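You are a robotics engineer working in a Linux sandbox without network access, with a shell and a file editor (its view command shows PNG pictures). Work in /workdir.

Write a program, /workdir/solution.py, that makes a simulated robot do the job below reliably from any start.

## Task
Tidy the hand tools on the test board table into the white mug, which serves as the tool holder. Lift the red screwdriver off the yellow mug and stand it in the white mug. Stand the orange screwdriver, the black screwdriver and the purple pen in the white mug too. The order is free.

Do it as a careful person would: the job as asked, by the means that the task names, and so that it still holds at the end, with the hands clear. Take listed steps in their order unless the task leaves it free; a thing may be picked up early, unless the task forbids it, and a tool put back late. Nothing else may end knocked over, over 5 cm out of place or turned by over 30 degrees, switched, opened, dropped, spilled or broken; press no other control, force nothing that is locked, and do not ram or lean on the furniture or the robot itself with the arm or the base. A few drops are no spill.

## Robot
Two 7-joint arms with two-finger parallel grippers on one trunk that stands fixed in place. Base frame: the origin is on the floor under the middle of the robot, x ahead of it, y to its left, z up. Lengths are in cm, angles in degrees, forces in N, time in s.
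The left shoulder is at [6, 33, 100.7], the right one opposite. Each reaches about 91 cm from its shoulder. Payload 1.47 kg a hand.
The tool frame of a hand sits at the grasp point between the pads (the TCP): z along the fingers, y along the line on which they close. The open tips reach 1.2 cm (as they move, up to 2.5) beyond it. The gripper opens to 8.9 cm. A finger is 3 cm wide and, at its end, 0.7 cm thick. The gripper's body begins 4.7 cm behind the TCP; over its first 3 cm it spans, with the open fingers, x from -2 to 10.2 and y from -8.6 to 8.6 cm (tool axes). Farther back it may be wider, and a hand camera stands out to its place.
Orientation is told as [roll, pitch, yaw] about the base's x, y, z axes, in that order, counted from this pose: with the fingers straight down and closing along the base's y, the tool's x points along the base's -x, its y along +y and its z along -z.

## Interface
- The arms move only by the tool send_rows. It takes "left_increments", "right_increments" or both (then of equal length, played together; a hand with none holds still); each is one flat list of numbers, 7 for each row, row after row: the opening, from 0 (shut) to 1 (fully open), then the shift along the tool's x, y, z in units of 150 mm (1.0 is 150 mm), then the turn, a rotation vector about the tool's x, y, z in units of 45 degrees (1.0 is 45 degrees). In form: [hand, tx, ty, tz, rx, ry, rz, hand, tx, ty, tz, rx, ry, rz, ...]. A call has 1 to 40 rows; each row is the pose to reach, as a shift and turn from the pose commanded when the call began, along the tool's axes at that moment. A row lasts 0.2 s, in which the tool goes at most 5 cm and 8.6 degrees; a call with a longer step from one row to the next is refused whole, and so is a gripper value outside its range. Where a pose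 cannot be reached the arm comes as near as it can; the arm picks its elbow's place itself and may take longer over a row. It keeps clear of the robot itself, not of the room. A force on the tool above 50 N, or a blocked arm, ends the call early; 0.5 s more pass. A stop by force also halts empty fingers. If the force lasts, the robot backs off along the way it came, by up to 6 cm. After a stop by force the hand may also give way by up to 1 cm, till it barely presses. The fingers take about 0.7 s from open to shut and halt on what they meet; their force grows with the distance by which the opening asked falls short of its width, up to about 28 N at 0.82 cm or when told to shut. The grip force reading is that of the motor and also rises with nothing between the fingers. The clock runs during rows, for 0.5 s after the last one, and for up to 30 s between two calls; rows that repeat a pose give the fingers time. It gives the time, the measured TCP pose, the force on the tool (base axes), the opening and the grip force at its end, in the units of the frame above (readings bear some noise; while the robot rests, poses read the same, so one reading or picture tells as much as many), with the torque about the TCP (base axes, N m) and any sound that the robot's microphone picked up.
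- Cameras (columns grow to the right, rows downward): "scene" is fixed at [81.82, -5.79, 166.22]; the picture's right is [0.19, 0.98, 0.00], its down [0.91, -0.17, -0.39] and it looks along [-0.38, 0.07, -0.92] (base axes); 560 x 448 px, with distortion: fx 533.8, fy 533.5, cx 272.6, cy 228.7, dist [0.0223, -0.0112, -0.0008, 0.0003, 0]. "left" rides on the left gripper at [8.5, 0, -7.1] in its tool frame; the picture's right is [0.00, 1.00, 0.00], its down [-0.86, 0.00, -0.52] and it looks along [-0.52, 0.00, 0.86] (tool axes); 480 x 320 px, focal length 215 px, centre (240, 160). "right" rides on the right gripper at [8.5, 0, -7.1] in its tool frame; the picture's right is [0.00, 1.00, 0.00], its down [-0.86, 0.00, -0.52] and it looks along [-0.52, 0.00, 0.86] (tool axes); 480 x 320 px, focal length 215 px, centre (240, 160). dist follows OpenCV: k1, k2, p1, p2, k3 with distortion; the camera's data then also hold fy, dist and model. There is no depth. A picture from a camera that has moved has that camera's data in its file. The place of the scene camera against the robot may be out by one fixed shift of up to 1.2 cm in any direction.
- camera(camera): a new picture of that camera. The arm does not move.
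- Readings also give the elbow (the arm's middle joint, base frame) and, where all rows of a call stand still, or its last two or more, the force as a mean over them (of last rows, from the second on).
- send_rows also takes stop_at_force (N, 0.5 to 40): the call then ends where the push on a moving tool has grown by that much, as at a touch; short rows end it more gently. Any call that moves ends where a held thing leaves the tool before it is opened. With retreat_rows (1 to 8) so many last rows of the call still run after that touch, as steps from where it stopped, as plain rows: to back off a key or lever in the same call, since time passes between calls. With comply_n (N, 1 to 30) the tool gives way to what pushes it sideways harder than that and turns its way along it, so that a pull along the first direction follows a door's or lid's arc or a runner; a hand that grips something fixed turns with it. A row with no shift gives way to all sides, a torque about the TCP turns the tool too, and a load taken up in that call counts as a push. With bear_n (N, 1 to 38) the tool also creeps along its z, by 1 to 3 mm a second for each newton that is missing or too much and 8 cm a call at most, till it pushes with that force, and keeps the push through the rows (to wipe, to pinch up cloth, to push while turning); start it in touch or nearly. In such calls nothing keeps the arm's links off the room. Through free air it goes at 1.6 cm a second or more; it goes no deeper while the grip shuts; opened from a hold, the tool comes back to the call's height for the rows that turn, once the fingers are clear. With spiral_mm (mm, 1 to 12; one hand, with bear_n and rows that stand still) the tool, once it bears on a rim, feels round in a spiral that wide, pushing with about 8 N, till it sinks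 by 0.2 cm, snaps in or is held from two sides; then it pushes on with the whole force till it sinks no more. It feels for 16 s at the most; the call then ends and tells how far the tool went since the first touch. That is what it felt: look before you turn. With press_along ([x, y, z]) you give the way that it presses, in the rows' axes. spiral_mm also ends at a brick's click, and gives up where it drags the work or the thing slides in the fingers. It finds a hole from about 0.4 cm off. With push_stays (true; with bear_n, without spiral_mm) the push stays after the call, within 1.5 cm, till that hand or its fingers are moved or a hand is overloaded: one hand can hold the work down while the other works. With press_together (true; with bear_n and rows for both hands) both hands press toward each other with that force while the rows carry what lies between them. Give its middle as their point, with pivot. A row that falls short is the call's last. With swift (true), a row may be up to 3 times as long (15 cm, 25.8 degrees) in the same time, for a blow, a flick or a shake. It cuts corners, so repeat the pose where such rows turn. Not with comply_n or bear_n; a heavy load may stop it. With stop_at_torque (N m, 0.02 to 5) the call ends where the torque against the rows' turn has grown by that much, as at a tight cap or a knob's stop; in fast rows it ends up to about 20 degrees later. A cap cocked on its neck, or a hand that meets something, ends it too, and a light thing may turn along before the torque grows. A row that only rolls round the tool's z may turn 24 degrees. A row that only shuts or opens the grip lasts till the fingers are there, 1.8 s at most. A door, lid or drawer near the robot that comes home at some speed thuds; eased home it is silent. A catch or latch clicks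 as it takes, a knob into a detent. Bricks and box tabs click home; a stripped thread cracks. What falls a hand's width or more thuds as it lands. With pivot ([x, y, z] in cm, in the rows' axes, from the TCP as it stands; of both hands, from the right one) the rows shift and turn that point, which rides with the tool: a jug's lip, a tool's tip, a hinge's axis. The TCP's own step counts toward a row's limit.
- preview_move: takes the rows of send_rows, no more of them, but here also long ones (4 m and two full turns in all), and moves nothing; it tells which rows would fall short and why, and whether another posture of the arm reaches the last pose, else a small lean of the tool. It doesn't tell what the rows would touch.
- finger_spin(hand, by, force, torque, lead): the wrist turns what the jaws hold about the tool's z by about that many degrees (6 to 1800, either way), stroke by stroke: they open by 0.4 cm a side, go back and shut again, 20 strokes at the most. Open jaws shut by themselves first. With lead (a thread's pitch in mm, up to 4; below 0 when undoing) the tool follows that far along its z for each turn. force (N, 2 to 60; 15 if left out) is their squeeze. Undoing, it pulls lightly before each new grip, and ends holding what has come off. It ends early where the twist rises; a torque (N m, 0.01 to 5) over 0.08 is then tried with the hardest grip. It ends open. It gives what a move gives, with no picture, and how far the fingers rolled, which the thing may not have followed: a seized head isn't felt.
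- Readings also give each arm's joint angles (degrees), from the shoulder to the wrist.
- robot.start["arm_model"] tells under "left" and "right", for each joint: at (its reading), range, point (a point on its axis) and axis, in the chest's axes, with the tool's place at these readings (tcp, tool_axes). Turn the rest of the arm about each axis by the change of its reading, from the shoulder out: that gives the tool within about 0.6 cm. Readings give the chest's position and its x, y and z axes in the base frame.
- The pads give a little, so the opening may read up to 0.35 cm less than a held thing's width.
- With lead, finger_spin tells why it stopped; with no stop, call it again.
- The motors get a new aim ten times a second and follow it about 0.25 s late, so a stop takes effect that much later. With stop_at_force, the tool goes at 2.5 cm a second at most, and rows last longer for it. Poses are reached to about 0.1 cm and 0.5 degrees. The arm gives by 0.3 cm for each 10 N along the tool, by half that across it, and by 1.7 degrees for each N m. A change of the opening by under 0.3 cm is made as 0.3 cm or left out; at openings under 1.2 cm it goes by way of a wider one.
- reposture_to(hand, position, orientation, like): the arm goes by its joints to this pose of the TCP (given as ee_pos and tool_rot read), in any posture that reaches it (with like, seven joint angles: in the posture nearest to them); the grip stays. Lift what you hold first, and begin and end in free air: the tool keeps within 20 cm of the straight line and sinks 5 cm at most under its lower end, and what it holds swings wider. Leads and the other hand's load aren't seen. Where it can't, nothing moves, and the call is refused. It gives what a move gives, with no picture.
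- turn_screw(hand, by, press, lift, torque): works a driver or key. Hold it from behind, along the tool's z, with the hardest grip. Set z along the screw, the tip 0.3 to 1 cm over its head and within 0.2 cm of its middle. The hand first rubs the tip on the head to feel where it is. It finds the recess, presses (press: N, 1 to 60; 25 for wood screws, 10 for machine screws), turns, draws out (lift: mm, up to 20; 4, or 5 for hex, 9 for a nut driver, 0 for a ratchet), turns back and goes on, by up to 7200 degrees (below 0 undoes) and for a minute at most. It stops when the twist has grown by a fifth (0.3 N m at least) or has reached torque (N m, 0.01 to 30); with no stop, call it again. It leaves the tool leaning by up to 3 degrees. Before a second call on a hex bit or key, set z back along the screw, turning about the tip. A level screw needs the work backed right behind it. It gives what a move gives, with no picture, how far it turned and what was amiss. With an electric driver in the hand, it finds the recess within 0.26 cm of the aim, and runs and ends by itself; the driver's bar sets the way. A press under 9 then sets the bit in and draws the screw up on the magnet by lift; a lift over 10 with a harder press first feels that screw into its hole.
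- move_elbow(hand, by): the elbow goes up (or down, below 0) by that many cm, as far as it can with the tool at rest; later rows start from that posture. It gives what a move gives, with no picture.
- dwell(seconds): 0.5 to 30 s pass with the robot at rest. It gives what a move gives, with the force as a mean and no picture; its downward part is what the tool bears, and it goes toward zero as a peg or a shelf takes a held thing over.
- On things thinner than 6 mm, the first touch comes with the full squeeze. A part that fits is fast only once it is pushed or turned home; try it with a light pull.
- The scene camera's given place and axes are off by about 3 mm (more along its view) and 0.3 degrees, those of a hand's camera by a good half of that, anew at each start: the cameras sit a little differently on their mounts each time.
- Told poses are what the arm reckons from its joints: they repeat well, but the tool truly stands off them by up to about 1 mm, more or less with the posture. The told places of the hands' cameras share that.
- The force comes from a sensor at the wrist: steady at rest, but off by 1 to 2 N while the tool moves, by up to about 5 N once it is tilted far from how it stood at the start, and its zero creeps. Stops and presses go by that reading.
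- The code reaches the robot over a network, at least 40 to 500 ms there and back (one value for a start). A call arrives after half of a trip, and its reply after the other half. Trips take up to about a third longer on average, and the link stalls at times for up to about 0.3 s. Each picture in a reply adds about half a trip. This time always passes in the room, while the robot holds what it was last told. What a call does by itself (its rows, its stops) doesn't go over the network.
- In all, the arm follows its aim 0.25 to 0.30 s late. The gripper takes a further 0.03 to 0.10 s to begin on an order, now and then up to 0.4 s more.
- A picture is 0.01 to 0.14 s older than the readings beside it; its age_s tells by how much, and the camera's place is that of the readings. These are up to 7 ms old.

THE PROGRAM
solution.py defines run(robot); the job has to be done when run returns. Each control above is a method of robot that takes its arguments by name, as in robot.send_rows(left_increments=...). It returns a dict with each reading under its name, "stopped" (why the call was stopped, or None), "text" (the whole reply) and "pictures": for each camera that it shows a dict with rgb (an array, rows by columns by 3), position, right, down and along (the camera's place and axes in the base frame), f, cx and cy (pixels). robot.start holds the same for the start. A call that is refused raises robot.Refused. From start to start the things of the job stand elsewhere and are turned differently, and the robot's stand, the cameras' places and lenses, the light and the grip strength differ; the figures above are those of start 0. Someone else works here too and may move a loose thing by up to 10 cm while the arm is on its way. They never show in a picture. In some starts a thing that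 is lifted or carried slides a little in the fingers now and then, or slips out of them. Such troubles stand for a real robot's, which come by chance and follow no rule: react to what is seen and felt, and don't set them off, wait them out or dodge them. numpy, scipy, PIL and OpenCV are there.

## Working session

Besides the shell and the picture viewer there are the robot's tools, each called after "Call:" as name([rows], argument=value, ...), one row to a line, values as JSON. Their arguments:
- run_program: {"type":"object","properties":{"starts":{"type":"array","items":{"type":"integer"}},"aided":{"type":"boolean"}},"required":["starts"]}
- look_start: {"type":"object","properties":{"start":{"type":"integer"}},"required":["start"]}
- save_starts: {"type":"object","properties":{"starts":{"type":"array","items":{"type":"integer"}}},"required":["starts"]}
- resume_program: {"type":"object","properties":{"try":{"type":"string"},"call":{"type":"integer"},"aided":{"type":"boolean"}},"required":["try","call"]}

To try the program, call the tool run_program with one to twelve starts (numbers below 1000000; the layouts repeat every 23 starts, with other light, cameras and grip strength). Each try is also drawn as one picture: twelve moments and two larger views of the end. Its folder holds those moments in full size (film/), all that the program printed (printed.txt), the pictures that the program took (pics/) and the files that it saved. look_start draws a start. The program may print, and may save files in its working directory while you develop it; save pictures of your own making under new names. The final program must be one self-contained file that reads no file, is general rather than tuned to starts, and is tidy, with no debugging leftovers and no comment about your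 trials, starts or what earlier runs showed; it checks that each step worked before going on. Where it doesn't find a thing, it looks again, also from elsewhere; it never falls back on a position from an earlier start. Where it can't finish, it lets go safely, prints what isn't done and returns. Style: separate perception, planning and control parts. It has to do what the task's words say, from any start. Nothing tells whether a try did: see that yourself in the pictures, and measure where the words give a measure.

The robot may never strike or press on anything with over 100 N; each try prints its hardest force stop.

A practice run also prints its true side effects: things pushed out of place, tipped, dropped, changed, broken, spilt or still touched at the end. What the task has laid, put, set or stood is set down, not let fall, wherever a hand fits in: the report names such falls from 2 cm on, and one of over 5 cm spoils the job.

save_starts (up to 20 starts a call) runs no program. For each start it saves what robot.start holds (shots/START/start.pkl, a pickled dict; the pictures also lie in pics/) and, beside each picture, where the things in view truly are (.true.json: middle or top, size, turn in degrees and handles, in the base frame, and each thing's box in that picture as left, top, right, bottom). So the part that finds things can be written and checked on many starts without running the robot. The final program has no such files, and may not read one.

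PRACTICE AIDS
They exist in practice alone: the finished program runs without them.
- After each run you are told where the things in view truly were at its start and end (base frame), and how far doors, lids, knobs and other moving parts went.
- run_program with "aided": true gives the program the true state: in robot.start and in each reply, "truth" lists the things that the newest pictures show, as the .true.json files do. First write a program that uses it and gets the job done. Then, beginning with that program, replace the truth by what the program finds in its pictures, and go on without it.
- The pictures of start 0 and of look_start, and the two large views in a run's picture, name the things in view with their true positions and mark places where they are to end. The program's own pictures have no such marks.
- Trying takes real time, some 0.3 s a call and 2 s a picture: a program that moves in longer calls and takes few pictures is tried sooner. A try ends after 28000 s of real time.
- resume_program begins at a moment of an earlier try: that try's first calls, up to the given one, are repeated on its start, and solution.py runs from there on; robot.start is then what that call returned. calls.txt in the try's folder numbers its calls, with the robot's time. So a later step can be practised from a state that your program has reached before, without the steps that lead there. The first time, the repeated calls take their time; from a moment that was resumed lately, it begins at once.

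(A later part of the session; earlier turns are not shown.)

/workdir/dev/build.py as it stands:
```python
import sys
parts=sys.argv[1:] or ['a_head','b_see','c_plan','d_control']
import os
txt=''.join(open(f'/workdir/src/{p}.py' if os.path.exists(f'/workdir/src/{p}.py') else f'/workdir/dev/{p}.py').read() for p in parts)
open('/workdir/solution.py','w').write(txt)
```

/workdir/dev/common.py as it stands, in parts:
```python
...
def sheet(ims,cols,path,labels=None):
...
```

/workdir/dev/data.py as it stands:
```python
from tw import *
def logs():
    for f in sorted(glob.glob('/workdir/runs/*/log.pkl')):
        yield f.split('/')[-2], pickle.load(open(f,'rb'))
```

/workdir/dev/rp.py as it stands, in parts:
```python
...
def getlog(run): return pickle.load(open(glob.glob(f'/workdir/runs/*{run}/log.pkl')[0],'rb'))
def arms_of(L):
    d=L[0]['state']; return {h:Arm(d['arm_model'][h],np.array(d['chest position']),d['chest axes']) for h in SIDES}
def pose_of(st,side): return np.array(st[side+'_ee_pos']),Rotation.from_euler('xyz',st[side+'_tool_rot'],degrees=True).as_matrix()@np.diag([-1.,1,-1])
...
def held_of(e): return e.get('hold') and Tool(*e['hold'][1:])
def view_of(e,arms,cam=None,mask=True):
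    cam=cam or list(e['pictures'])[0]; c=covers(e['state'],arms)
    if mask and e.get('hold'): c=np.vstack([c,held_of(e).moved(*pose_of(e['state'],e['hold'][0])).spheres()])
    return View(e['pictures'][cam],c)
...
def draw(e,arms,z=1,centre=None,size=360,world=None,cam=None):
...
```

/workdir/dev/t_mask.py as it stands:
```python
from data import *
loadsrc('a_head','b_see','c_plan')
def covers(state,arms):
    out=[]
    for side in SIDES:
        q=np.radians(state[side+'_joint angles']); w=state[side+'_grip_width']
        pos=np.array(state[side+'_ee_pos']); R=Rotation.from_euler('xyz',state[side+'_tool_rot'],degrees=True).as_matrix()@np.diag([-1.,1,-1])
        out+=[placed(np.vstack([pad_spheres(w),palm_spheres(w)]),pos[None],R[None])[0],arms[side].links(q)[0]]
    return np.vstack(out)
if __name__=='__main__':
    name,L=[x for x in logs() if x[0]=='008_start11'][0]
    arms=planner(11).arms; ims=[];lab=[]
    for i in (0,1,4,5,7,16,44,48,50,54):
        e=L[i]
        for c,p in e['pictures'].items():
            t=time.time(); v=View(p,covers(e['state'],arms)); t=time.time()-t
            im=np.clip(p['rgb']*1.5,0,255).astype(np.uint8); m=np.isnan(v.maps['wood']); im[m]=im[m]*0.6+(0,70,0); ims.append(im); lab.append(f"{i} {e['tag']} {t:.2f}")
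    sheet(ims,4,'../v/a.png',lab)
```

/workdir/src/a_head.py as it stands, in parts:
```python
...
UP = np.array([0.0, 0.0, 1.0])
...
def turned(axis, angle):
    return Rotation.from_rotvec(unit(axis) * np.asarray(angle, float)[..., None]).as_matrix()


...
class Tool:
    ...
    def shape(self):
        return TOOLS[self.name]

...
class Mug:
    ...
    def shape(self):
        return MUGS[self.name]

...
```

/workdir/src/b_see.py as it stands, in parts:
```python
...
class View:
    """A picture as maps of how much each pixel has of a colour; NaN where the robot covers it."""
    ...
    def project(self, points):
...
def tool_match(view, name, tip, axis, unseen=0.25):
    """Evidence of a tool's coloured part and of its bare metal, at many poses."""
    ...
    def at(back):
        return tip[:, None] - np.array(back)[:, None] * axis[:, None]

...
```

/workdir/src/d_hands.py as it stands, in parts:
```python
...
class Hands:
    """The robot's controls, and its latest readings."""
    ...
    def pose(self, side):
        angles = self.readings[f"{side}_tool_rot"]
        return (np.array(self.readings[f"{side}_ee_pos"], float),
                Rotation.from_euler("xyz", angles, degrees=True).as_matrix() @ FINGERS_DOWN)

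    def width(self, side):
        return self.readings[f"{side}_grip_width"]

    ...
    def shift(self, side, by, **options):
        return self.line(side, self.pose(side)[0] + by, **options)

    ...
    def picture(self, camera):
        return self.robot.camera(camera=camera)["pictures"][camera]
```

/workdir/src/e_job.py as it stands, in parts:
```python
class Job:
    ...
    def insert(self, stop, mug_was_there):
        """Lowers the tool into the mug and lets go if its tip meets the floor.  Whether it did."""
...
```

```bash
cd /workdir/dev; ./tr.sh 010_start100 010_start102 010_start104 010_start108 010_start109 010_start111 010_start113 010_start117; cat rp.py
```

```text
== 010_start100
feS{boprwy}#1 
[4] red l b35 c1.0+1.5 ap{bopry}#2 ap{bopry}#3 Tfree0.04 w1.8 st{pw}#4 in{bopwy}#5 inS{bopy}#6 T0.23 insert se{boprwy}#7 feS{boprwy}#8 
[39] orange r b25 c1.3+2.3 ap{bopy}#9 ap{bop}#10 T-0.21 w1.8 st{rwy}#11 in{rw}#12 inS{p}#13 T0.1 insert se{boprwy}#14 feS{bp}#15 
[71] black r b25 c1.1+3.8 ap{bpy}#16 ap{bp}#17 T-0.08 w1.8 st{orwy}#18 in{orw}#19 inS{p}#20 T0.2 insert se{boprwy}#21 feS{p}#22 
[101] purple r b45 c1.2+4.0 ap{py}#23 ap{p}#24 T-0.05 w0.83 st{borwy}#25 in{orw}#26 inS{}#27 T0.24 insert se{boprwy}#28 S{boprwy}#29
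== 010_start102
feS{boprwy}#1 
[5] red l b45 c1.0+1.6 ap{boprwy}#2 ap{bopry}#3 Tfree-0.02 w1.76 st{owy}#4 in{bo}#5 inS{bopy}#6 T0.05 insert se{bprwy}#7 feS{bop}#8 
[40] orange r b25 c1.3+1.9 ap{bopy}#9 ap{bopy}#10 T-0.14 w1.79 st{bprw}#11 in{rw}#12 inS{y}#13 T-0.07 insert se{orw}#14 feS{p}#15 
[73] black r b25 c1.3+4.5 ap{bpy}#16 ap{bp}#17 T-0.16 w1.79 st{oprw}#18 in{}#19 inS{y}#20 T-0.01 insert se{borw}#21 feS{p}#22 
[103] purple r b35 c1.1+5.4 ap{py}#23 ap{p}#24 T-0.15 w0.83 st{borw}#25 in{}#26 inS{y}#27 T0.11 insert se{boprwy}#28 S{boprwy}#29
== 010_start104
feS{boprwy}#1 
[5] red r b0 c3.8+2.0 ap{bpry}#2 PURPLE>14.7 ap{bpry}#3 Tfree0.05 w1.81 st{bpwy}#4 in{}#5 inS{bopy}#6 T0.47 insert se{boprw}#7 feS{oy}#8 
[39] orange r b166 c2.2+2.9 ap{o}#9 ap{o}#10 T-0.03 w1.81 st{brwy}#11 in{y}#12 inS{bpy}#13 T0.05 insert se{boprwy}#14 feS{boprwy}#15 
[68] black r b0 c3.8+3.3 ap{bpy}#16 ap{bp}#17 T-0.04 w1.81 st{oprw}#18 in{}#19 inS{py}#20 T0.49 insert se{boprwy}#21 feS{y}#22 
[99] purple r b45 c1.9+2.7 ap{py}#23 ap{p}#24 T-0.04 w0.85 st{borwy}#25 in{}#26 inS{y}#27 T0.22 insert se{oprwy}#28 S{y}#29
== 010_start108
feS{bopw}#1 
[5] red r b0 c5.2+1.8 ap{bopry}#2 ap{bpry}#3 Tfree-0. w1.79 st{bopw}#4 in{y}#5 inS{bopy}#6 T0.35 insert se{boprwy}#7 feS{bpy}#8 
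[38] orange r b35 c5.7+2.4 ap{bopy}#9 ap{bop}#10 T-0.1 w1.79 
  !REFUSED reposture_to it found no way there; nothing moved [-32.1, -18.5, -29.9, 142.3, -113.9, -11.1, 55.0] [-24. -13. -28. 132. -82.  19.  24.]
st{prwy}#11 in{y}#12 inS{by}#13 T0.03 insert se{boprwy}#14 feS{boprwy}#15 
[76] black r b-160 c5.1+6.6 RELAY ap{by}#16 ap{b}#17 T-0.09 w1.79 T-0. lay_down se{bpy}#18 feS{boprwy}#19 
[103] black r b45 c0.9+2.9 ap{boprwy}#20 ap{bp}#21 T-0.1 w1.68 st{oprw}#22 in{orw}#23 inS{py}#24 T0.62 insert se{boprwy}#25 feS{y}#26 
[135] purple r b-14 c3.4+5.5 RELAY ap{py}#27 ap{py}#28 T-0.05 w0.84 T-0.02 lay_down se{boprwy}#29 feS{boprwy}#30 
[158] purple r b45 c1.0+3.2 ap{p}#31 ap{p}#32 T-0.08 w0.84 st{orwy}#33 in{y}#34 inS{y}#35 T0.01 insert se{oprwy}#36 S{borwy}#37
== 010_start109
feS{boprwy}#1 
[4] red r b35 c0.9+1.3 ap{bopry}#2 ap{bopry}#3 Tfree-0.03 w1.68 st{bopw}#4 in{w}#5 inS{bopy}#6 T-0.01 insert se{boprwy}#7 feS{boprwy}#8 
[39] orange l b35 c1.3+2.8 ap{oy}#9 ap{opy}#10 T-0.11 w1.8 st{rwy}#11 in{}#12 inS{bp}#13 T-0.02 insert se{boprw}#14 feS{bpy}#15 
[72] black l b45 c1.5+5.1 ap{bpy}#16 ap{bp}#17 T-0.1 w1.8 st{orwy}#18 in{p}#19 inS{py}#20 T0.22 insert se{boprw}#21 feS{p}#22 
[102] purple r b45 c2.6+3.6 ap{py}#23 ap{p}#24 T-0.05 w0.84 st{orwy}#25 in{}#26 inS{y}#27 T-0.01 insert se{}#28 seS{y}#29 se{}#30 seS{boprwy}#31 S{boprwy}#32
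== 010_start111
feS{boprwy}#1 
[5] red r b12 c2.6+1.9 ap{bopry}#2 ap{bopry}#3 Tfree0.01 w1.81 st{opw}#4 in{}#5 inS{bopwy}#6 T-0.22 insert se{boprw}#7 feS{borwy}#8 
[38] orange r b12 c3.2+2.5 ap{bopy}#9 ap{opy}#10 T-0.09 w1.81 st{prw}#11 in{p}#12 PURPLE>34.7 inS{bprwy}#13 PURPLE>34.3 T-0.05 insert se{oprwy}#14 feS{boprwy}#15 
[66] black r b45 c1.5+1.1 ap{by}#16 ap{by}#17 T-0.09 w1.81 st{oprwy}#18 in{}#19 inS{y}#20 T-0.07 insert se{boprwy}#21 feS{py}#22 
[97] purple r b180 c3.7+5.8 ap{py}#23 ap{p}#24 T-0.04 w0.84 st{borwy}#25 in{y}#26 inS{borwy}#27 T0.07 insert se{boprwy}#28 S{boprwy}#29
== 010_start113
feS{boprwy}#1 
[5] red r b0 c4.7+1.9 ap{bopry}#2 ap{bopry}#3 Tfree0.05 w1.76 st{bopw}#4 in{}#5 inS{bopwy}#6 T0.14 insert se{boprw}#7 feS{y}#8 
[38] orange r b-14 c4.0+5.1 RELAY ap{bopy}#9 ap{bop}#10 T-0.08 w1.65 T2.37 lay_down FAIL T2.26 lay_down FAIL 
  !DEV right [-23.  25.  32.  94. -24.  77. -38.] [  9.   7. -17. -12.  -8.   0. -32.]

  !STOP 62 fetch.set_aside.lay_down reposture_to stopped (right hand): the held thing left the tool; the commanded pose is now the measured one

  !SOUND 62 fetch.set_aside.lay_down thud
FOLLOW:False lay_down FAIL se{bopy}#11 ORANGE>99.0 feS{y}#12 
[67] orange r b45 c2.0+1.3 ap{o}#13 ap{o}#14 T-0.06 w1.65 st{prwy}#15 in{brw}#16 inS{y}#17 T0.01 insert se{oprwy}#18 feS{boprwy}#19 
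[94] black r b-14 c4.1+7.5 RELAY ap{bpy}#20 ap{bp}#21 T-0.07 w1.73 T0.25 lay_down se{bp}#22 feS{oprwy}#23 
[117] black r b45 c1.0+1.6 ap{bp}#24 ap{b}#25 T-0.07 w1.67 st{orwy}#26 in{orw}#27 inS{p}#28 T0.25 insert se{boprwy}#29 feS{oprwy}#30 
[147] purple r b-14 c3.5+6.5 RELAY ap{p}#31 ap{p}#32 T-0.04 w0.84 T0.44 lay_down se{p}#33 feS{y}#34 
[171] purple r b35 c0.8+3.2 ap{p}#35 ap{p}#36 T-0.86 w0.84 st{borwy}#37 in{borw}#38 RED>12.0 inS{orwy}#39 RED>12.7 T-0.67 insert se{boprw}#40 S{oprwy}#41
== 010_start117
feS{boprwy}#1 
[4] red r b0 c3.8+1.9 ap{bopry}#2 ap{ory}#3 Tfree0.08 w1.76 st{bopw}#4 in{}#5 inS{oy}#6 T0.63 insert FAIL st{owy}#7 in{y}#8 inS{bopy}#9 T0.64 insert se{borwy}#10 feS{boprwy}#11 
[50] orange r b-14 c3.1+4.4 RELAY ap{opy}#12 ap{bo}#13 T-0.12 w1.79 T0.29 lay_down se{borw}#14 feS{rwy}#15 
[76] orange r b35 c0.9+1.3 ap{boprw}#16 ap{o}#17 T-0.09 w1.68 st{brwy}#18 in{py}#19 inS{bpy}#20 T0.2 insert se{boprwy}#21 feS{orwy}#22 
[104] black r b12 c3.2+3.8 ap{bpy}#23 ap{bp}#24 T-0.13 w1.79 st{orwy}#25 in{}#26 inS{y}#27 T0.46 insert se{borwy}#28 feS{oprwy}#29 
[137] purple r b35 c3.1+5.2 ap{p}#30 ap{p}#31 T-0.08 w0.83 st{borwy}#32 in{}#33 inS{y}#34 T-0.78 insert FAIL st{borw}#35 in{y}#36 inS{y}#37 T-0.48 insert se{oprw}#38 S{oprwy}#39
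from t_mask import *
loadsrc('a_head','b_see','c_plan')
np.set_printoptions(precision=2,suppress=True,linewidth=170)
D=lambda q:np.degrees(q).round().astype(int)
def getlog(run): return pickle.load(open(glob.glob(f'/workdir/runs/*{run}/log.pkl')[0],'rb'))
def arms_of(L):
    d=L[0]['state']; return {h:Arm(d['arm_model'][h],np.array(d['chest position']),d['chest axes']) for h in SIDES}
def pose_of(st,side): return np.array(st[side+'_ee_pos']),Rotation.from_euler('xyz',st[side+'_tool_rot'],degrees=True).as_matrix()@np.diag([-1.,1,-1])
def world_of(p):
    return World(p['table'] and Table(*p['table']),p['panel'] and Panel(*p['panel']),{n:Mug(n,m[0].copy(),m[1]) for n,m in p['mugs'].items()},{n:Tool(n,*t) for n,t in p['tools'].items()})
def held_of(e): return e.get('hold') and Tool(*e['hold'][1:])
def view_of(e,arms,cam=None,mask=True):
    cam=cam or list(e['pictures'])[0]; c=covers(e['state'],arms)
    if mask and e.get('hold'): c=np.vstack([c,held_of(e).moved(*pose_of(e['state'],e['hold'][0])).spheres()])
    return View(e['pictures'][cam],c)
def planner_of(e,arms): return Planner(arms,{s:np.radians(e['state'][s+'_joint angles']) for s in SIDES})
def watch_of(L,upto):
    """the watch after log entry upto, with the logged world"""
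    arms=arms_of(L); W=Watch(); W.world=world_of(L[1]['before'])
    for i in range(upto+1):
        w=world_of(L[i].get('after') or L[1]['before']); v=view_of(L[i],arms,'scene' if i==0 else None)
        grid=table_grid(w.table,CELL,TABLE_Z); wood=v.sample('wood',grid); clear=sight_gap(v,w,grid); W.wood=np.where((wood>.5)&(clear>0)|(wood<.5)&(clear>5)&(unit(v.eye-grid)[...,2]>.6),wood,W.wood)
    W.world=w; return W
COL=dict(red=(255,0,0),orange=(255,160,0),black=(0,255,255),purple=(255,0,255))
def draw(e,arms,z=1,centre=None,size=360,world=None,cam=None):
    cam=cam or list(e['pictures'])[0]; v=View(e['pictures'][cam],[]); w=world or world_of(e['after'])
    im=cv2.resize(e['pictures'][cam]['rgb'],None,fx=z,fy=z,interpolation=cv2.INTER_CUBIC)
    P=lambda p:np.clip(np.nan_to_num((v.project(p)+.5)*z,nan=-99),-9999,9999).astype(int)
    for n,t in list(w.tools.items())+([(e['hold'][1],held_of(e).moved(*pose_of(e['state'],e['hold'][0])))] if e.get('hold') else []):
        for p in P(t.at(np.array([0,*t.shape.coloured,t.shape.middle]))): cv2.circle(im,tuple(p),2,COL[n],-1)
    for m in w.mugs.values():
        for p in P(m.rim+m.shape.radius*heading(np.arange(12)*np.pi/6)): cv2.circle(im,tuple(p),1,(0,255,0),-1)
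    if centre is not None:
        c=P(centre); h=size//2; im=np.pad(im,((size,size),(size,size),(0,0))); c=np.clip(c+size,h,np.array(im.shape[1::-1])-h); im=im[c[1]-h:c[1]+h,c[0]-h:c[0]+h]
    return np.ascontiguousarray(im)
```

```bash
cd /workdir/runs; ls; ls 010_start113 010_start113/film; sed -n 1,60p 010_start113/trace.txt | cut -c1-260; sed -n 38,70p 010_start113/calls.txt | cut -c1-200
```

```text
003_start15
004_start15
005_start38
006_start38
007_start0
008_start11
008_start13
008_start15
008_start2
008_start22
008_start9
009_start46
009_start55
009_start57
009_start61
010_start100
010_start102
010_start104
010_start108
010_start109
010_start111
010_start113
010_start117
010_start113:
calls.txt
film
film.png
log.pkl
pics
printed.txt
solution.py
trace.txt

010_start113/film:
00_0s.png
01_24s.png
02_48s.png
03_69s.png
04_90s.png
05_120s.png
06_159s.png
07_189s.png
08_240s.png
09_297s.png
10_367s.png
11_407s.png
4 t6  | survey () -> True 
5 t6 fetch | look (scene) -> {boprwy} #1
5 t6 fetch | errand () -> (<red right b0 c4.7 tip[ 41.37 -23.17  81.96] ax[ 0.99  0.   -0.1 ]> <red right b0 c1.9 tip[ 50.54 -39.62  73.6 ] ax[-0.04 -0.2  -0.98]>) 
13 t27 approach | look (right) -> {bopry} #2 yellow>0.8 [ 34.37 -24.03]
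15 t31 approach | look (right) -> {bopry} #3
18 t38 pick | touch_down () -> (False [-0.1  -0.01  0.05]) 
20 t42 fetch | pick () -> True w1.76
23 t45 stand | look (right) -> {bopw} #4
27 t56 stand.insert | look (right) -> {} #5
28 t56 stand.insert | look (scene) -> {bopwy} #6
31 t65 stand.insert | lower () -> False 
31 t65 stand.insert | touch_down () -> (True [-0.01  0.04  0.14]) 
34 t71 stand | insert (<red right b0 c1.1 tip[ 50.66 -40.1   73.6 ] ax[-0.04 -0.2  -0.98]> False) -> True 
37 t74 seek | look (right) -> {boprw} #7
38 t74 fetch | look (scene) -> {y} #8
38 t74 fetch | errand () -> (<orange right b-14 c4.0 tip[ 41.59 -34.69  73.9 ] ax[ 1.    0.01 -0.  ]> <orange right b-14 c5.1 tip[ 67.75 -15.5   73.9 ] ax[ 0.5   0.87 -0.  ]>) 
42 t83 approach | look (right) -> {bopy} #9
44 t90 approach | look (right) -> {bop} #10
47 t97 pick | lower () -> False 
47 t97 pick | touch_down () -> (True [-0.07  0.   -0.08]) 
50 t102 fetch | pick () -> True w1.65
55 t116 set_aside.lay_down | lower () -> False 
55 t116 set_aside.lay_down | touch_down () -> (True [0.09 0.06 2.37]) 
56 t118 set_aside | lay_down (<orange right b-14 c5.1 tip[ 67.75 -15.5   73.9 ] ax[ 0.5   0.87 -0.  ]>) -> False 
60 t129 set_aside.lay_down | lower () -> False 
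60 t129 set_aside.lay_down | touch_down () -> (True [0.05 0.05 2.26]) 
61 t132 set_aside | lay_down (<orange right b-14 c6.4 tip[ 62.5  -18.25  73.9 ] ax[ 0.87  0.5  -0.  ]>) -> False 
   !DEV right [-23.  25.  32.  94. -24.  77. -38.] [  9.   7. -17. -12.  -8.   0. -32.]
   !STOP 62 fetch.set_aside.lay_down reposture_to stopped (right hand): the held thing left the tool; the commanded pose is now the measured one
   !SOUND 62 fetch.set_aside.lay_down thud
62 t133 set_aside.lay_down | follow (right) -> False 
62 t133 set_aside | lay_down (<orange right b-14 c1.8 tip[ 67.75 -23.5   73.9 ] ax[ 0.5   0.87 -0.  ]>) -> False 
66 t137 seek | look (right) -> {bopy} #11 orange>99.0 [ 72.33 -30.52  73.9 ][0.43 0.9  0.  ]
67 t137 fetch | look (scene) -> {y} #12
67 t137 fetch | errand () -> (<orange right b45 c2.0 tip[ 72.33 -30.52  73.9 ] ax[ 0.43  0.9  -0.  ]> <orange right b45 c1.3 tip[ 49.6  -40.38  73.6 ] ax[ 0.02  0.23 -0.97]>) 
70 t143 approach | look (right) -> {o} #13
72 t150 approach | look (right) -> {o} #14
75 t156 pick | lower () -> False 
75 t156 pick | touch_down () -> (True [-0.    0.07 -0.06]) 
78 t162 fetch | pick () -> True w1.65
80 t163 stand | look (right) -> {prwy} #15
84 t172 stand.insert | look (right) -> {brw} #16
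85 t172 stand.insert | look (scene) -> {y} #17
88 t181 stand.insert | lower () -> False 
88 t181 stand.insert | touch_down () -> (True [-0.02  0.    0.01]) 
91 t185 stand | insert (<orange right b45 c0.8 tip[ 49.3  -40.19  73.6 ] ax[ 0.02  0.23 -0.97]> False) -> True 
93 t187 seek | look (right) -> {oprwy} #18
94 t187 fetch | look (scene) -> {boprwy} #19
94 t187 fetch | errand () -> (<black right b-14 c4.1 tip[ 39.99 -40.57  73.9 ] ax[ 1.   -0.01 -0.  ]> <black right b-14 c7.5 tip[ 67.75 -43.5   73.9 ] ax[ 0.5   0.87 -0.  ]>) 
97 t197 approach | look (right) -> {bpy} #20
99 t204 approach | look (right) -> {bp} #21
102 t211 pick | lower () -> False 
102 t211 pick | touch_down () -> (True [ 0.05 -0.01 -0.07]) 
105 t216 fetch | pick () -> True w1.73
111 t231 set_aside.lay_down | lower () -> False 
111 t231 set_aside.lay_down | touch_down () -> (True [-0.06  0.01  0.25]) 
114 t237 set_aside | lay_down (<black right b-14 c7.5 tip[ 67.75 -43.5   73.9 ] ax[ 0.5   0.87 -0.  ]>) -> True 
116 t239 seek | look (right) -> {bp} #22
117 t239 fetch | look (scene) -> {oprwy} #23
117 t239 fetch | errand () -> (<black right b45 c1.0 tip[ 67.79 -43.42  73.9 ] ax[ 0.49  0.87 -0.  ]> <black right b45 c1.6 tip[ 50.67 -40.65  73.6 ] ax[-0.16  0.13 -0.98]>) 
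38 75.9 s camera
39 79.8 s send_rows
40 81.4 s reposture_to
41 82.8 s reposture_to
42 82.9 s camera
43 89.7 s send_rows
44 89.8 s camera
45 92.0 s send_rows
46 94.2 s send_rows
47 96.8 s send_rows
48 97.6 s send_rows
49 99.0 s send_rows
50 102.0 s send_rows
51 104.1 s reposture_to
52 106.1 s reposture_to
53 107.3 s reposture_to
54 113.9 s send_rows
55 115.7 s send_rows
56 118.3 s send_rows
57 120.2 s reposture_to
58 121.4 s reposture_to
59 127.4 s send_rows
60 129.3 s send_rows
61 131.9 s send_rows
62 132.6 s reposture_to
63 134.2 s reposture_to
64 135.6 s reposture_to
65 137.0 s reposture_to
66 137.1 s camera
67 138.6 s camera
68 141.7 s send_rows
69 143.1 s reposture_to
70 143.2 s camera
```

View /workdir/runs/010_start113/film.png

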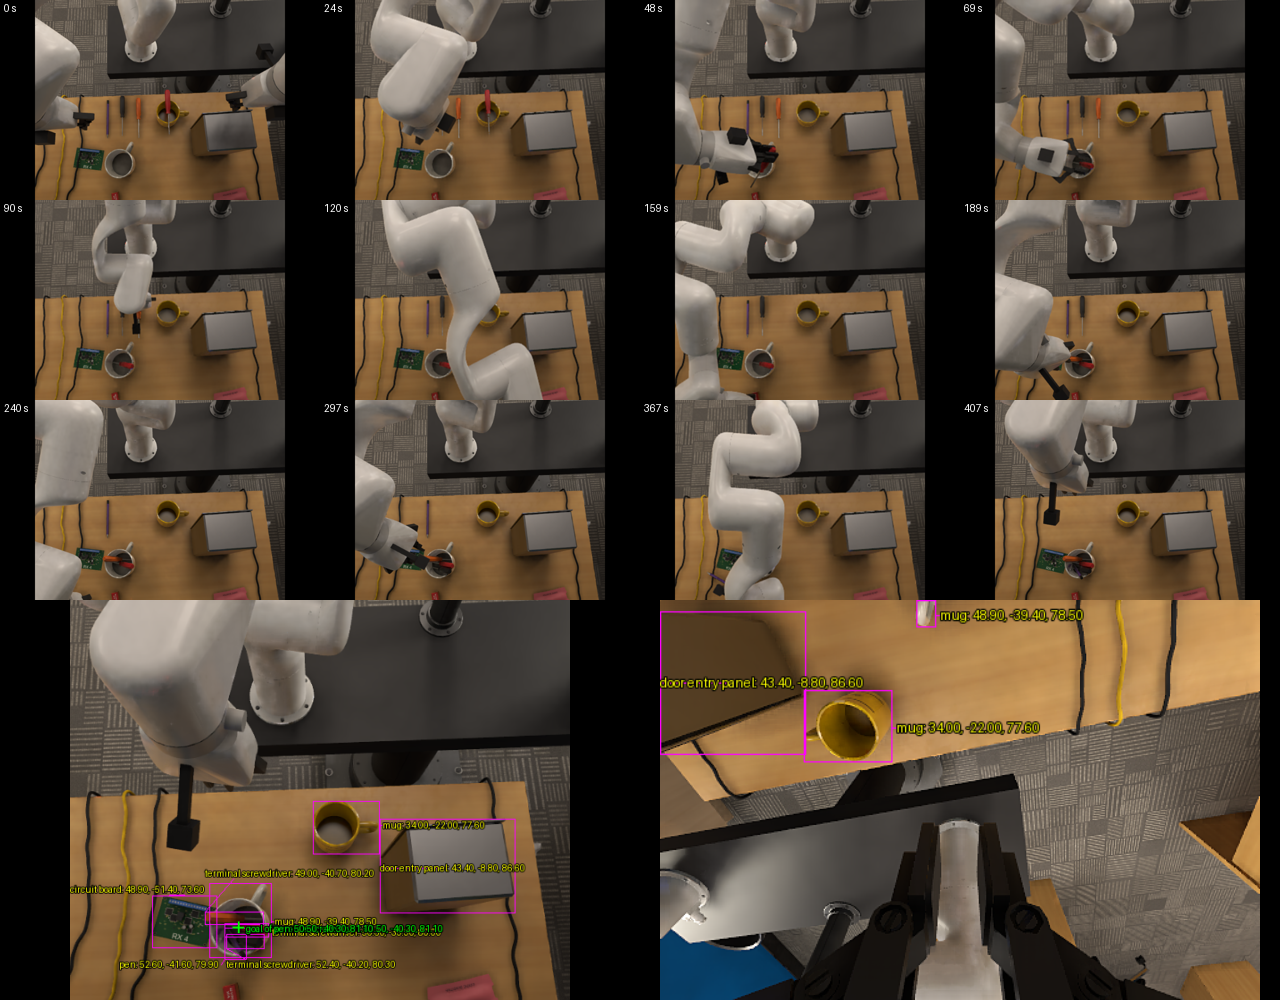

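```bash
cd /workdir/runs; cat 010_start113/printed.txt; cd ../dev; cat > /tmp/a.py <<'E'
import sys; sys.path.insert(0,'/workdir/dev')
from rp import *
L=getlog('010_start113'); arms=arms_of(L)
ims=[draw(L[i],arms) for i in (9,10,11,12)]
sheet(ims,2)
E
grep -n "def sheet" -A12 *.py | head -30; python /tmp/a.py
```

```text
left over [] calls 201 real 708 flags 3
common.py:12:def sheet(ims,cols,path,labels=None):
common.py-13-    h=max(i.shape[0] for i in ims); w=max(i.shape[1] for i in ims)
common.py-14-    rows=(len(ims)+cols-1)//cols
common.py-15-    S=np.zeros((rows*h,cols*w,3),np.uint8)
common.py-16-    for k,i in enumerate(ims):
common.py-17-        i=np.ascontiguousarray(i.copy())
common.py-18-        if labels is not None: cv2.putText(i,str(labels[k]),(4,16),0,0.55,(0,255,255),2)
common.py-19-        S[k//cols*h:k//cols*h+i.shape[0],k%cols*w:k%cols*w+i.shape[1]]=i
common.py-20-    cv2.imwrite(path,S[...,::-1])Traceback (most recent call last):
  File "/tmp/a.py", line 5, in <module>
    sheet(ims,2)
    ~~~~~^^^^^^^
TypeError: sheet() missing 1 required positional argument: 'path'
```

```bash
cd /workdir/dev; cat > /tmp/a.py <<'E'
import sys; sys.path.insert(0,'/workdir/dev')
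from rp import *
L=getlog('010_start113'); arms=arms_of(L)
idx=(10,11,31,32,33,35,36,37,38)
ims=[draw(L[i],arms) for i in idx]
sheet(ims,3,'/workdir/v/a.png',idx)
E
python /tmp/a.py; sed -n 60,110p ../runs/010_start113/trace.txt | cut -c1-230
```

```text
117 t239 fetch | errand () -> (<black right b45 c1.0 tip[ 67.79 -43.42  73.9 ] ax[ 0.49  0.87 -0.  ]> <black right b45 c1.6 tip[ 50.67 -40.65  73.6 ] ax[-0.16  0.13 -0.98]>) 
121 t249 approach | look (right) -> {bp} #24
123 t255 approach | look (right) -> {b} #25
126 t262 pick | lower () -> False 
126 t262 pick | touch_down () -> (True [ 0.01 -0.02 -0.07]) 
129 t267 fetch | pick () -> True w1.67
131 t269 stand | look (right) -> {orwy} #26 yellow>0.8 [ 33.62 -23.8 ]
136 t279 stand.insert | look (right) -> {orw} #27
137 t279 stand.insert | look (scene) -> {p} #28
140 t287 stand.insert | lower () -> False 
140 t287 stand.insert | touch_down () -> (True [ 0.04 -0.02  0.25]) 
143 t291 stand | insert (<black right b45 c1.9 tip[ 51.5  -41.03  73.6 ] ax[-0.1   0.08 -0.99]> False) -> True 
146 t294 seek | look (right) -> {boprwy} #29
147 t294 fetch | look (scene) -> {oprwy} #30
147 t294 fetch | errand () -> (<purple right b-14 c3.5 tip[ 40.8  -45.83  73.37] ax[ 1. -0. -0.]> <purple right b-14 c6.5 tip[ 39.55 -43.85  73.37] ax[ 0.5   0.87 -0.  ]>) 
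151 t306 approach | look (right) -> {p} #31
153 t312 approach | look (right) -> {p} #32
156 t319 pick | lower () -> False 
156 t319 pick | touch_down () -> (True [ 0.02  0.03 -0.04]) 
159 t324 fetch | pick () -> True w0.84
164 t338 set_aside.lay_down | lower () -> False 
164 t338 set_aside.lay_down | touch_down () -> (True [0.02 0.03 0.44]) 
167 t344 set_aside | lay_down (<purple right b-14 c8.2 tip[ 52.45 -60.15  73.37] ax[-0.5  -0.87 -0.  ]>) -> True 
170 t347 seek | look (right) -> {p} #33
171 t347 fetch | look (scene) -> {y} #34
171 t347 fetch | errand () -> (<purple right b35 c0.8 tip[ 52.7  -60.26  73.37] ax[-0.5  -0.87 -0.  ]> <purple right b35 c3.2 tip[ 51.55 -41.28  73.6 ] ax[-0.12 -0.09 -0.99]>) 
174 t351 approach | look (right) -> {p} #35
176 t358 approach | look (right) -> {p} #36
179 t365 pick | lower () -> False 
179 t365 pick | touch_down () -> (True [-0.03  0.   -0.86]) 
182 t370 fetch | pick () -> True w0.84
184 t371 stand | look (right) -> {borwy} #37 white>0.6 [ 50.42 -40.91] yellow>0.8 [ 33.84 -24.45]
188 t382 stand.insert | look (right) -> {borw} #38 red>12.0 [ 48.5  -47.28  85.04][-0.26 -0.96  0.01]
189 t382 stand.insert | look (scene) -> {orwy} #39 red>12.7 [ 50.05 -41.9   73.6 ][-0.08 -0.35 -0.93]
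192 t394 stand.insert | lower () -> False 
192 t394 stand.insert | touch_down () -> (True [ 0.05 -0.02 -0.67]) 
195 t399 stand | insert (<purple right b35 c4.0 tip[ 51.62 -41.91  73.6 ] ax[-0.12 -0.09 -0.99]> False) -> True 
198 t402 seek | look (right) -> {boprw} #40
201 t407  | look (scene) -> {oprwy} #41
```

View /workdir/v/a.png

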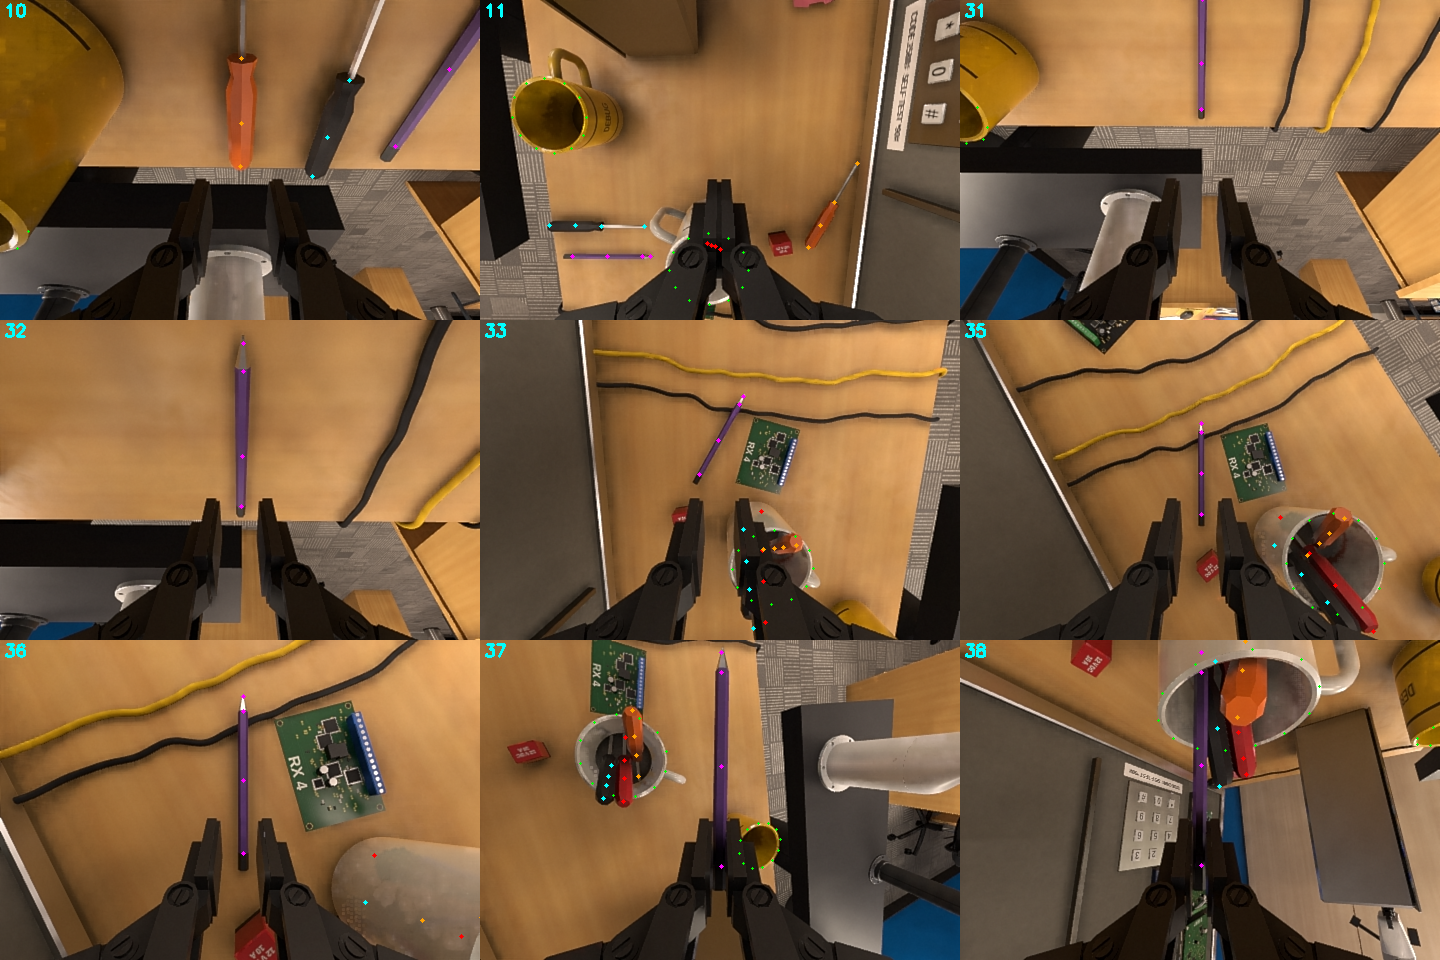

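```bash
cd /workdir/dev; cat t_held.py; cat > /tmp/a.py <<'E'
import sys; sys.path.insert(0,'/workdir/dev')
from rp import *
L=getlog('010_start113'); arms=arms_of(L)
ims=[];idx=(1,30,33,35,36,37,40,41)
for i in idx:
    e=L[i]; cam=list(e['pictures'])[0]; v=View(e['pictures'][cam],[])
    X,Y=np.meshgrid(np.arange(38,68,.1),np.arange(-66,-32,.1),indexing='ij')
    px=np.nan_to_num(v.project(np.stack([X,Y,np.full_like(X,73.5)],-1)),nan=-9).astype(np.float32)
    ims.append(cv2.remap(e['pictures'][cam]['rgb'],px,None,cv2.INTER_LINEAR))
sheet(ims,4,'/workdir/v/a.png',idx)
E
python /tmp/a.py
```

```text
from t_mask import *
import re
loadsrc('a_head','b_see','c_plan')
np.set_printoptions(precision=2,suppress=True,linewidth=190)
for name,L in logs():
    if name[:3] not in('007','008'): continue
    s=int(name.split('start')[1]); arms=planner(s).arms
    plans=re.findall(r'^(\w+) (left|right) (\w*) [\d.]+ beta (\S+)',open(f'/workdir/runs/{name}/printed.txt').read(),re.M); k=-1
    for i,e in enumerate(L):
        tag=e['tag'].split()[0]
        if tag=='hover': k+=1
        if tag not in('lifted','above') or 'scene' in e['pictures']: continue
        n,side,rel,beta=plans[k]; beta=float(beta)
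        if rel: continue
        st=e['state']; shape=TOOLS[n]
        h=Hold.make(n,np.radians(beta),False,shape.length-1.2-0.9*shape.radius,shape.radius+(0.2 if n=='red' else -0.1))
        pos=np.array(st[side+'_ee_pos']); R=Rotation.from_euler('xyz',st[side+'_tool_rot'],degrees=True).as_matrix()@np.diag([-1.,1,-1])
        v=View(e['pictures'][side],covers(st,arms)); t,best,ch,s0=find_held(v,h.tool,pos,R)
        print(name[4:],e['tag'],beta,st[side+'_grip_width'],f'{best:.2f} {s0:.2f}',ch*(1,1,57.3),'dtip',t.tip-h.tool.tip)
```

View /workdir/v/a.png

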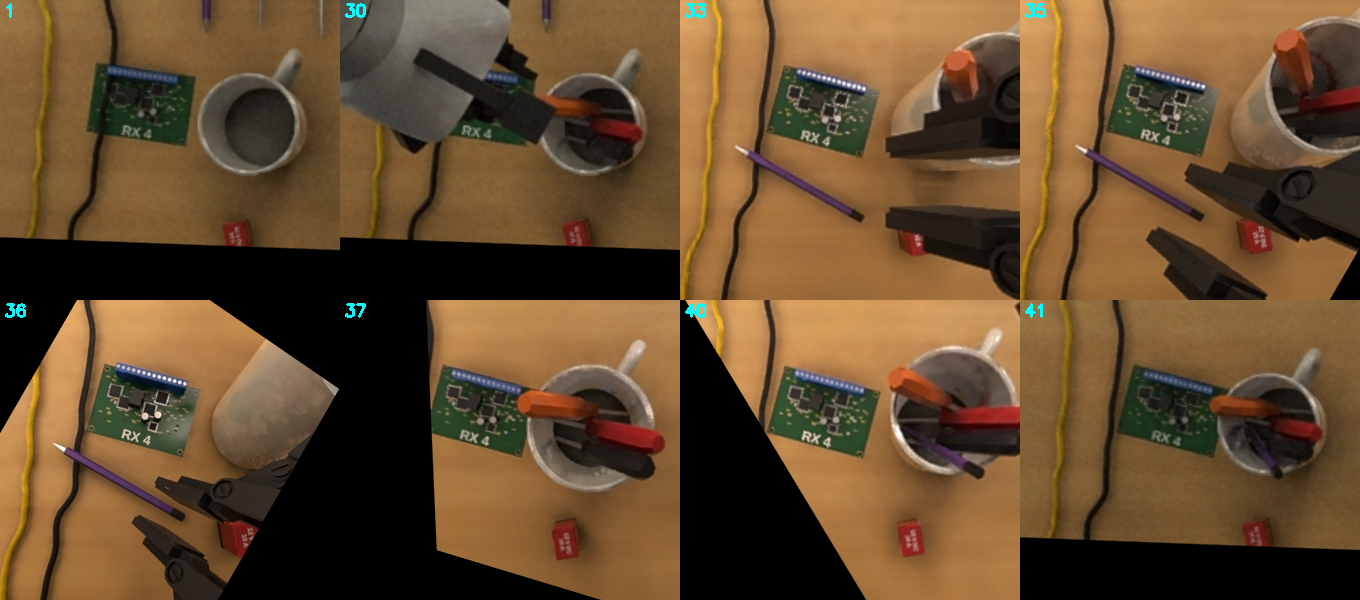

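```bash
cd /workdir/dev; cat t_mask.py | head -40; cat > t_held.py <<'E'
from rp import *
def scan(v,held,pos,R):
    pivot=held.at(held.shape.length-1.2-0.9*held.shape.radius)
    ang,sl=np.array(list(product(np.radians(np.arange(-40,41,1.)),np.arange(-1.5,1.6,.25)))).T
    T=turned(np.array([0,1.,0]),ang)
    axis=T@held.axis; tip=pivot+T@(held.tip-pivot)+sl[:,None]*axis
    s=tool_match(v,held.name,tip@R.T+pos,axis@R.T)
    return np.degrees(ang),sl,s
for f in sorted(glob.glob('/workdir/runs/0[01][90]_*/log.pkl')):
    run=f.split('/')[-2]; L=getlog(run); arms=arms_of(L)
    for i,e in enumerate(L):
        if not e.get('hold') or e['hold'][0] not in e['pictures']: continue
        side=e['hold'][0]; h=held_of(e); pos,R=pose_of(e['state'],side)
        v=view_of(e,arms,mask=False)
        a,sl,s=scan(v,h,pos,R)
        z=(sl==0); k=np.argmax(np.where(z,s,-9)); k2=s.argmax()
        print(run[9:],i,e['tag'][6:],h.name[0],f"b{np.degrees(np.arctan2(h.axis[2],h.axis[0])):.0f} s0 {s[z&(abs(a)<.1)][0]:.2f} | piv {a[k]:.0f} {s[k]:.2f} | {a[k2]:.0f} {sl[k2]:.2f} {s[k2]:.2f}")
E
python t_held.py
```

```text
from data import *
loadsrc('a_head','b_see','c_plan')
def covers(state,arms):
    out=[]
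    for side in SIDES:
        q=np.radians(state[side+'_joint angles']); w=state[side+'_grip_width']
        pos=np.array(state[side+'_ee_pos']); R=Rotation.from_euler('xyz',state[side+'_tool_rot'],degrees=True).as_matrix()@np.diag([-1.,1,-1])
        out+=[placed(np.vstack([pad_spheres(w),palm_spheres(w)]),pos[None],R[None])[0],arms[side].links(q)[0]]
    return np.vstack(out)
if __name__=='__main__':
    name,L=[x for x in logs() if x[0]=='008_start11'][0]
    arms=planner(11).arms; ims=[];lab=[]
    for i in (0,1,4,5,7,16,44,48,50,54):
        e=L[i]
        for c,p in e['pictures'].items():
            t=time.time(); v=View(p,covers(e['state'],arms)); t=time.time()-t
            im=np.clip(p['rgb']*1.5,0,255).astype(np.uint8); m=np.isnan(v.maps['wood']); im[m]=im[m]*0.6+(0,70,0); ims.append(im); lab.append(f"{i} {e['tag']} {t:.2f}")
    sheet(ims,4,'../v/a.png',lab)
46 4 stand r b35 s0 0.62 | piv -4 0.63 | -15 0.50 0.72
46 5 stand.insert r b35 s0 0.58 | piv -1 0.58 | -9 0.25 0.58
46 11 stand o b45 s0 0.66 | piv 2 0.67 | -5 0.25 0.70
46 12 stand o b45 s0 0.62 | piv 1 0.64 | 1 0.00 0.64
46 13 stand.insert o b45 s0 0.53 | piv -1 0.53 | 7 -0.25 0.53
46 19 stand b b35 s0 0.49 | piv -4 0.52 | -13 0.25 0.54
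46 20 stand.insert b b35 s0 0.31 | piv -2 0.35 | -23 1.00 0.38
46 26 stand p b45 s0 0.56 | piv -1 0.56 | -8 1.50 0.62
46 27 stand.insert p b45 s0 0.38 | piv -2 0.44 | -6 0.75 0.47
55 4 stand r b35 s0 0.62 | piv 4 0.65 | 4 0.00 0.65
55 5 stand.insert r b35 s0 0.46 | piv 1 0.46 | -13 0.50 0.47
55 11 stand o b25 s0 0.33 | piv 24 0.43 | 32 0.25 0.47
55 12 stand.insert o b25 s0 0.38 | piv -1 0.40 | -1 0.00 0.40
55 25 stand b b45 s0 0.62 | piv 3 0.64 | -1 0.25 0.69
55 26 stand.insert b b45 s0 0.36 | piv 2 0.39 | -18 0.25 0.40
55 53 stand p b45 s0 0.57 | piv 1 0.59 | -7 1.50 0.66
55 54 stand.insert p b45 s0 0.39 | piv -3 0.50 | 2 -0.75 0.51
57 4 stand r b0 s0 0.64 | piv -4 0.66 | -39 0.50 0.72
57 5 stand.insert r b0 s0 0.50 | piv 6 0.54 | 6 0.00 0.54
57 15 stand o b35 s0 0.61 | piv 4 0.64 | 4 0.00 0.64
57 16 stand.insert o b35 s0 0.50 | piv 2 0.53 | 2 0.00 0.53
57 26 stand b b44 s0 0.79 | piv 1 0.79 | 1 0.00 0.79
57 27 stand.insert b b44 s0 0.37 | piv -14 0.41 | -16 0.75 0.45
57 33 stand p b35 s0 0.57 | piv 2 0.64 | -1 0.50 0.68
57 34 stand.insert p b35 s0 0.48 | piv 1 0.49 | 11 -1.00 0.56
61 4 stand r b25 s0 0.44 | piv -6 0.52 | -14 0.25 0.53
61 5 stand.insert r b25 s0 0.49 | piv -7 0.55 | -11 0.25 0.57
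61 11 stand o b35 s0 0.63 | piv 3 0.67 | 3 0.00 0.67
61 12 stand.insert o b35 s0 0.51 | piv 0 0.51 | 10 -0.25 0.56
61 18 stand b b45 s0 0.50 | piv 1 0.50 | 1 0.00 0.50
61 19 stand.insert b b45 s0 0.22 | piv 37 0.23 | -18 0.75 0.26
61 25 stand p b25 s0 0.33 | piv 8 0.42 | 16 -0.75 0.44
61 26 stand.insert p b25 s0 0.18 | piv 24 0.29 | 33 -1.00 0.29
100 4 stand r b35 s0 0.72 | piv -1 0.72 | -23 1.25 0.74
100 5 stand.insert r b35 s0 0.49 | piv -2 0.50 | -21 1.00 0.53
100 11 stand o b25 s0 0.59 | piv -4 0.62 | -15 0.25 0.63
100 12 stand.insert o b25 s0 0.45 | piv 12 0.50 | 19 -0.25 0.54
100 18 stand b b25 s0 0.51 | piv -6 0.57 | -19 0.50 0.65
100 19 stand.insert b b25 s0 0.27 | piv 26 0.30 | -36 1.50 0.32
100 25 stand p b45 s0 0.50 | piv 0 0.50 | -10 1.50 0.54
100 26 stand.insert p b45 s0 0.36 | piv -10 0.52 | -15 0.75 0.55
102 4 stand r b45 s0 0.66 | piv 1 0.66 | -13 0.75 0.70
102 5 stand.insert r b45 s0 0.48 | piv 3 0.49 | 3 0.00 0.49
102 11 stand o b25 s0 0.61 | piv -5 0.69 | -21 0.50 0.77
102 12 stand.insert o b25 s0 0.39 | piv -6 0.49 | -20 0.50 0.51
102 18 stand b b25 s0 0.59 | piv -5 0.67 | -21 0.50 0.78
102 19 stand.insert b b25 s0 0.21 | piv 29 0.27 | -34 1.50 0.33
102 25 stand p b35 s0 0.59 | piv -2 0.63 | -5 0.50 0.68
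102 26 stand.insert p b35 s0 0.47 | piv -4 0.58 | -7 0.50 0.61
104 4 stand r b-0 s0 0.38 | piv -21 0.43 | -28 0.25 0.44
104 5 stand.insert r b-0 s0 0.50 | piv 7 0.52 | -38 0.50 0.53
104 11 stand o b166 s0 0.25 | piv 8 0.29 | -29 0.50 0.35
104 12 stand.insert o b166 s0 0.32 | piv -3 0.36 | -2 0.25 0.40
104 18 stand b b-0 s0 0.47 | piv 6 0.51 | -37 0.50 0.55
104 19 stand.insert b b-0 s0 0.42 | piv -2 0.43 | 10 0.25 0.44
104 25 stand p b45 s0 0.57 | piv 1 0.59 | -7 1.50 0.64
104 26 stand.insert p b45 s0 0.25 | piv 40 0.32 | 29 0.75 0.33
108 4 stand r b0 s0 0.60 | piv 5 0.63 | -33 0.50 0.65
108 5 stand.insert r b0 s0 0.40 | piv 4 0.44 | 4 0.00 0.44
108 11 stand o b35 s0 0.65 | piv 3 0.67 | 3 0.00 0.67
108 12 stand.insert o b35 s0 0.37 | piv 3 0.41 | 3 0.00 0.41
108 22 stand b b45 s0 0.53 | piv -4 0.57 | -6 0.25 0.59
108 23 stand.insert b b45 s0 0.33 | piv -3 0.34 | -10 0.50 0.45
108 33 stand p b45 s0 0.58 | piv 1 0.60 | -3 0.75 0.61
108 34 stand.insert p b45 s0 0.43 | piv 1 0.43 | -3 0.75 0.45
109 4 stand r b35 s0 0.48 | piv 1 0.48 | 4 -0.25 0.54
109 5 stand.insert r b35 s0 0.35 | piv 34 0.37 | -14 0.50 0.37
109 11 stand o b35 s0 0.68 | piv 0 0.68 | 0 0.00 0.68
109 12 stand.insert o b35 s0 0.51 | piv -1 0.51 | 7 -0.25 0.53
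109 18 stand b b45 s0 0.62 | piv -4 0.69 | -4 0.00 0.69
109 19 stand.insert b b45 s0 0.42 | piv 0 0.42 | 0 0.00 0.42
109 25 stand p b45 s0 0.40 | piv 2 0.47 | -5 1.25 0.50
109 26 stand.insert p b45 s0 0.22 | piv -6 0.33 | -12 1.25 0.37
111 4 stand r b12 s0 0.60 | piv -14 0.73 | -14 0.00 0.73
111 5 stand.insert r b12 s0 0.47 | piv -16 0.49 | -6 -0.25 0.55
111 11 stand o b12 s0 0.66 | piv -9 0.72 | -9 0.00 0.72
111 12 stand.insert o b12 s0 0.19 | piv 22 0.21 | -16 0.25 0.21
111 18 stand b b45 s0 0.67 | piv 4 0.70 | 4 0.00 0.70
111 19 stand.insert b b45 s0 0.43 | piv -10 0.46 | 15 -0.25 0.49
111 25 stand p b-180 s0 0.25 | piv -40 0.25 | 10 -1.50 0.32
111 26 stand.insert p b-180 s0 0.11 | piv -14 0.26 | -19 -0.75 0.30
113 4 stand r b0 s0 0.57 | piv -31 0.63 | -40 0.50 0.72
113 5 stand.insert r b0 s0 0.41 | piv 9 0.46 | -40 0.50 0.47
113 15 stand o b45 s0 0.75 | piv 2 0.79 | 2 0.00 0.79
113 16 stand.insert o b45 s0 0.45 | piv 3 0.49 | 3 0.00 0.49
113 26 stand b b45 s0 0.75 | piv 1 0.76 | 1 0.00 0.76
113 27 stand.insert b b45 s0 0.37 | piv -9 0.45 | -12 0.25 0.50
113 37 stand p b35 s0 0.61 | piv 1 0.67 | -2 0.50 0.71
113 38 stand.insert p b35 s0 0.54 | piv 0 0.54 | 4 -0.50 0.55
117 4 stand r b0 s0 0.57 | piv -6 0.64 | -32 0.25 0.70
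117 5 stand.insert r b0 s0 0.43 | piv 5 0.45 | -8 -0.25 0.48
117 7 stand r b0 s0 0.53 | piv 9 0.59 | -38 0.75 0.61
117 8 stand.insert r b0 s0 0.38 | piv 9 0.42 | 9 0.00 0.42
117 18 stand o b35 s0 0.72 | piv 3 0.74 | 3 0.00 0.74
117 19 stand.insert o b35 s0 0.51 | piv -2 0.52 | 8 -0.25 0.53
117 25 stand b b12 s0 0.65 | piv -10 0.73 | -10 0.00 0.73
117 26 stand.insert b b12 s0 0.37 | piv -10 0.37 | -25 0.75 0.39
117 32 stand p b35 s0 0.61 | piv 1 0.63 | -3 0.50 0.67
117 33 stand.insert p b35 s0 0.30 | piv -40 0.40 | -40 -0.25 0.41
117 35 stand p b35 s0 0.25 | piv 40 0.36 | 40 -1.50 0.37
117 36 stand.insert p b35 s0 0.12 | piv 13 0.31 | 24 0.75 0.33
```

```bash
cd /workdir/dev; cat > x_press.py <<'E'

def run(robot):
    h=Hands(robot); h.asked['right']=0.0
    h.picture('right'); h.picture('scene')
    print(h.pose('right')[0],h.readings['right_ft_force'],h.width('right'))
    z0=h.pose('right')[0][2]
    for k in range(6):
        ok=h.shift('right',-0.4*UP,step=0.2,guard=12)
        print(ok,round(h.pose('right')[0][2]-z0,2),h.readings['right_ft_force'],h.readings['right_wrist_torque'],h.width('right'))
    h.picture('right'); h.picture('scene')
E
python build.py a_head b_see c_plan d_hands x_press
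```

```text
(no output)
```

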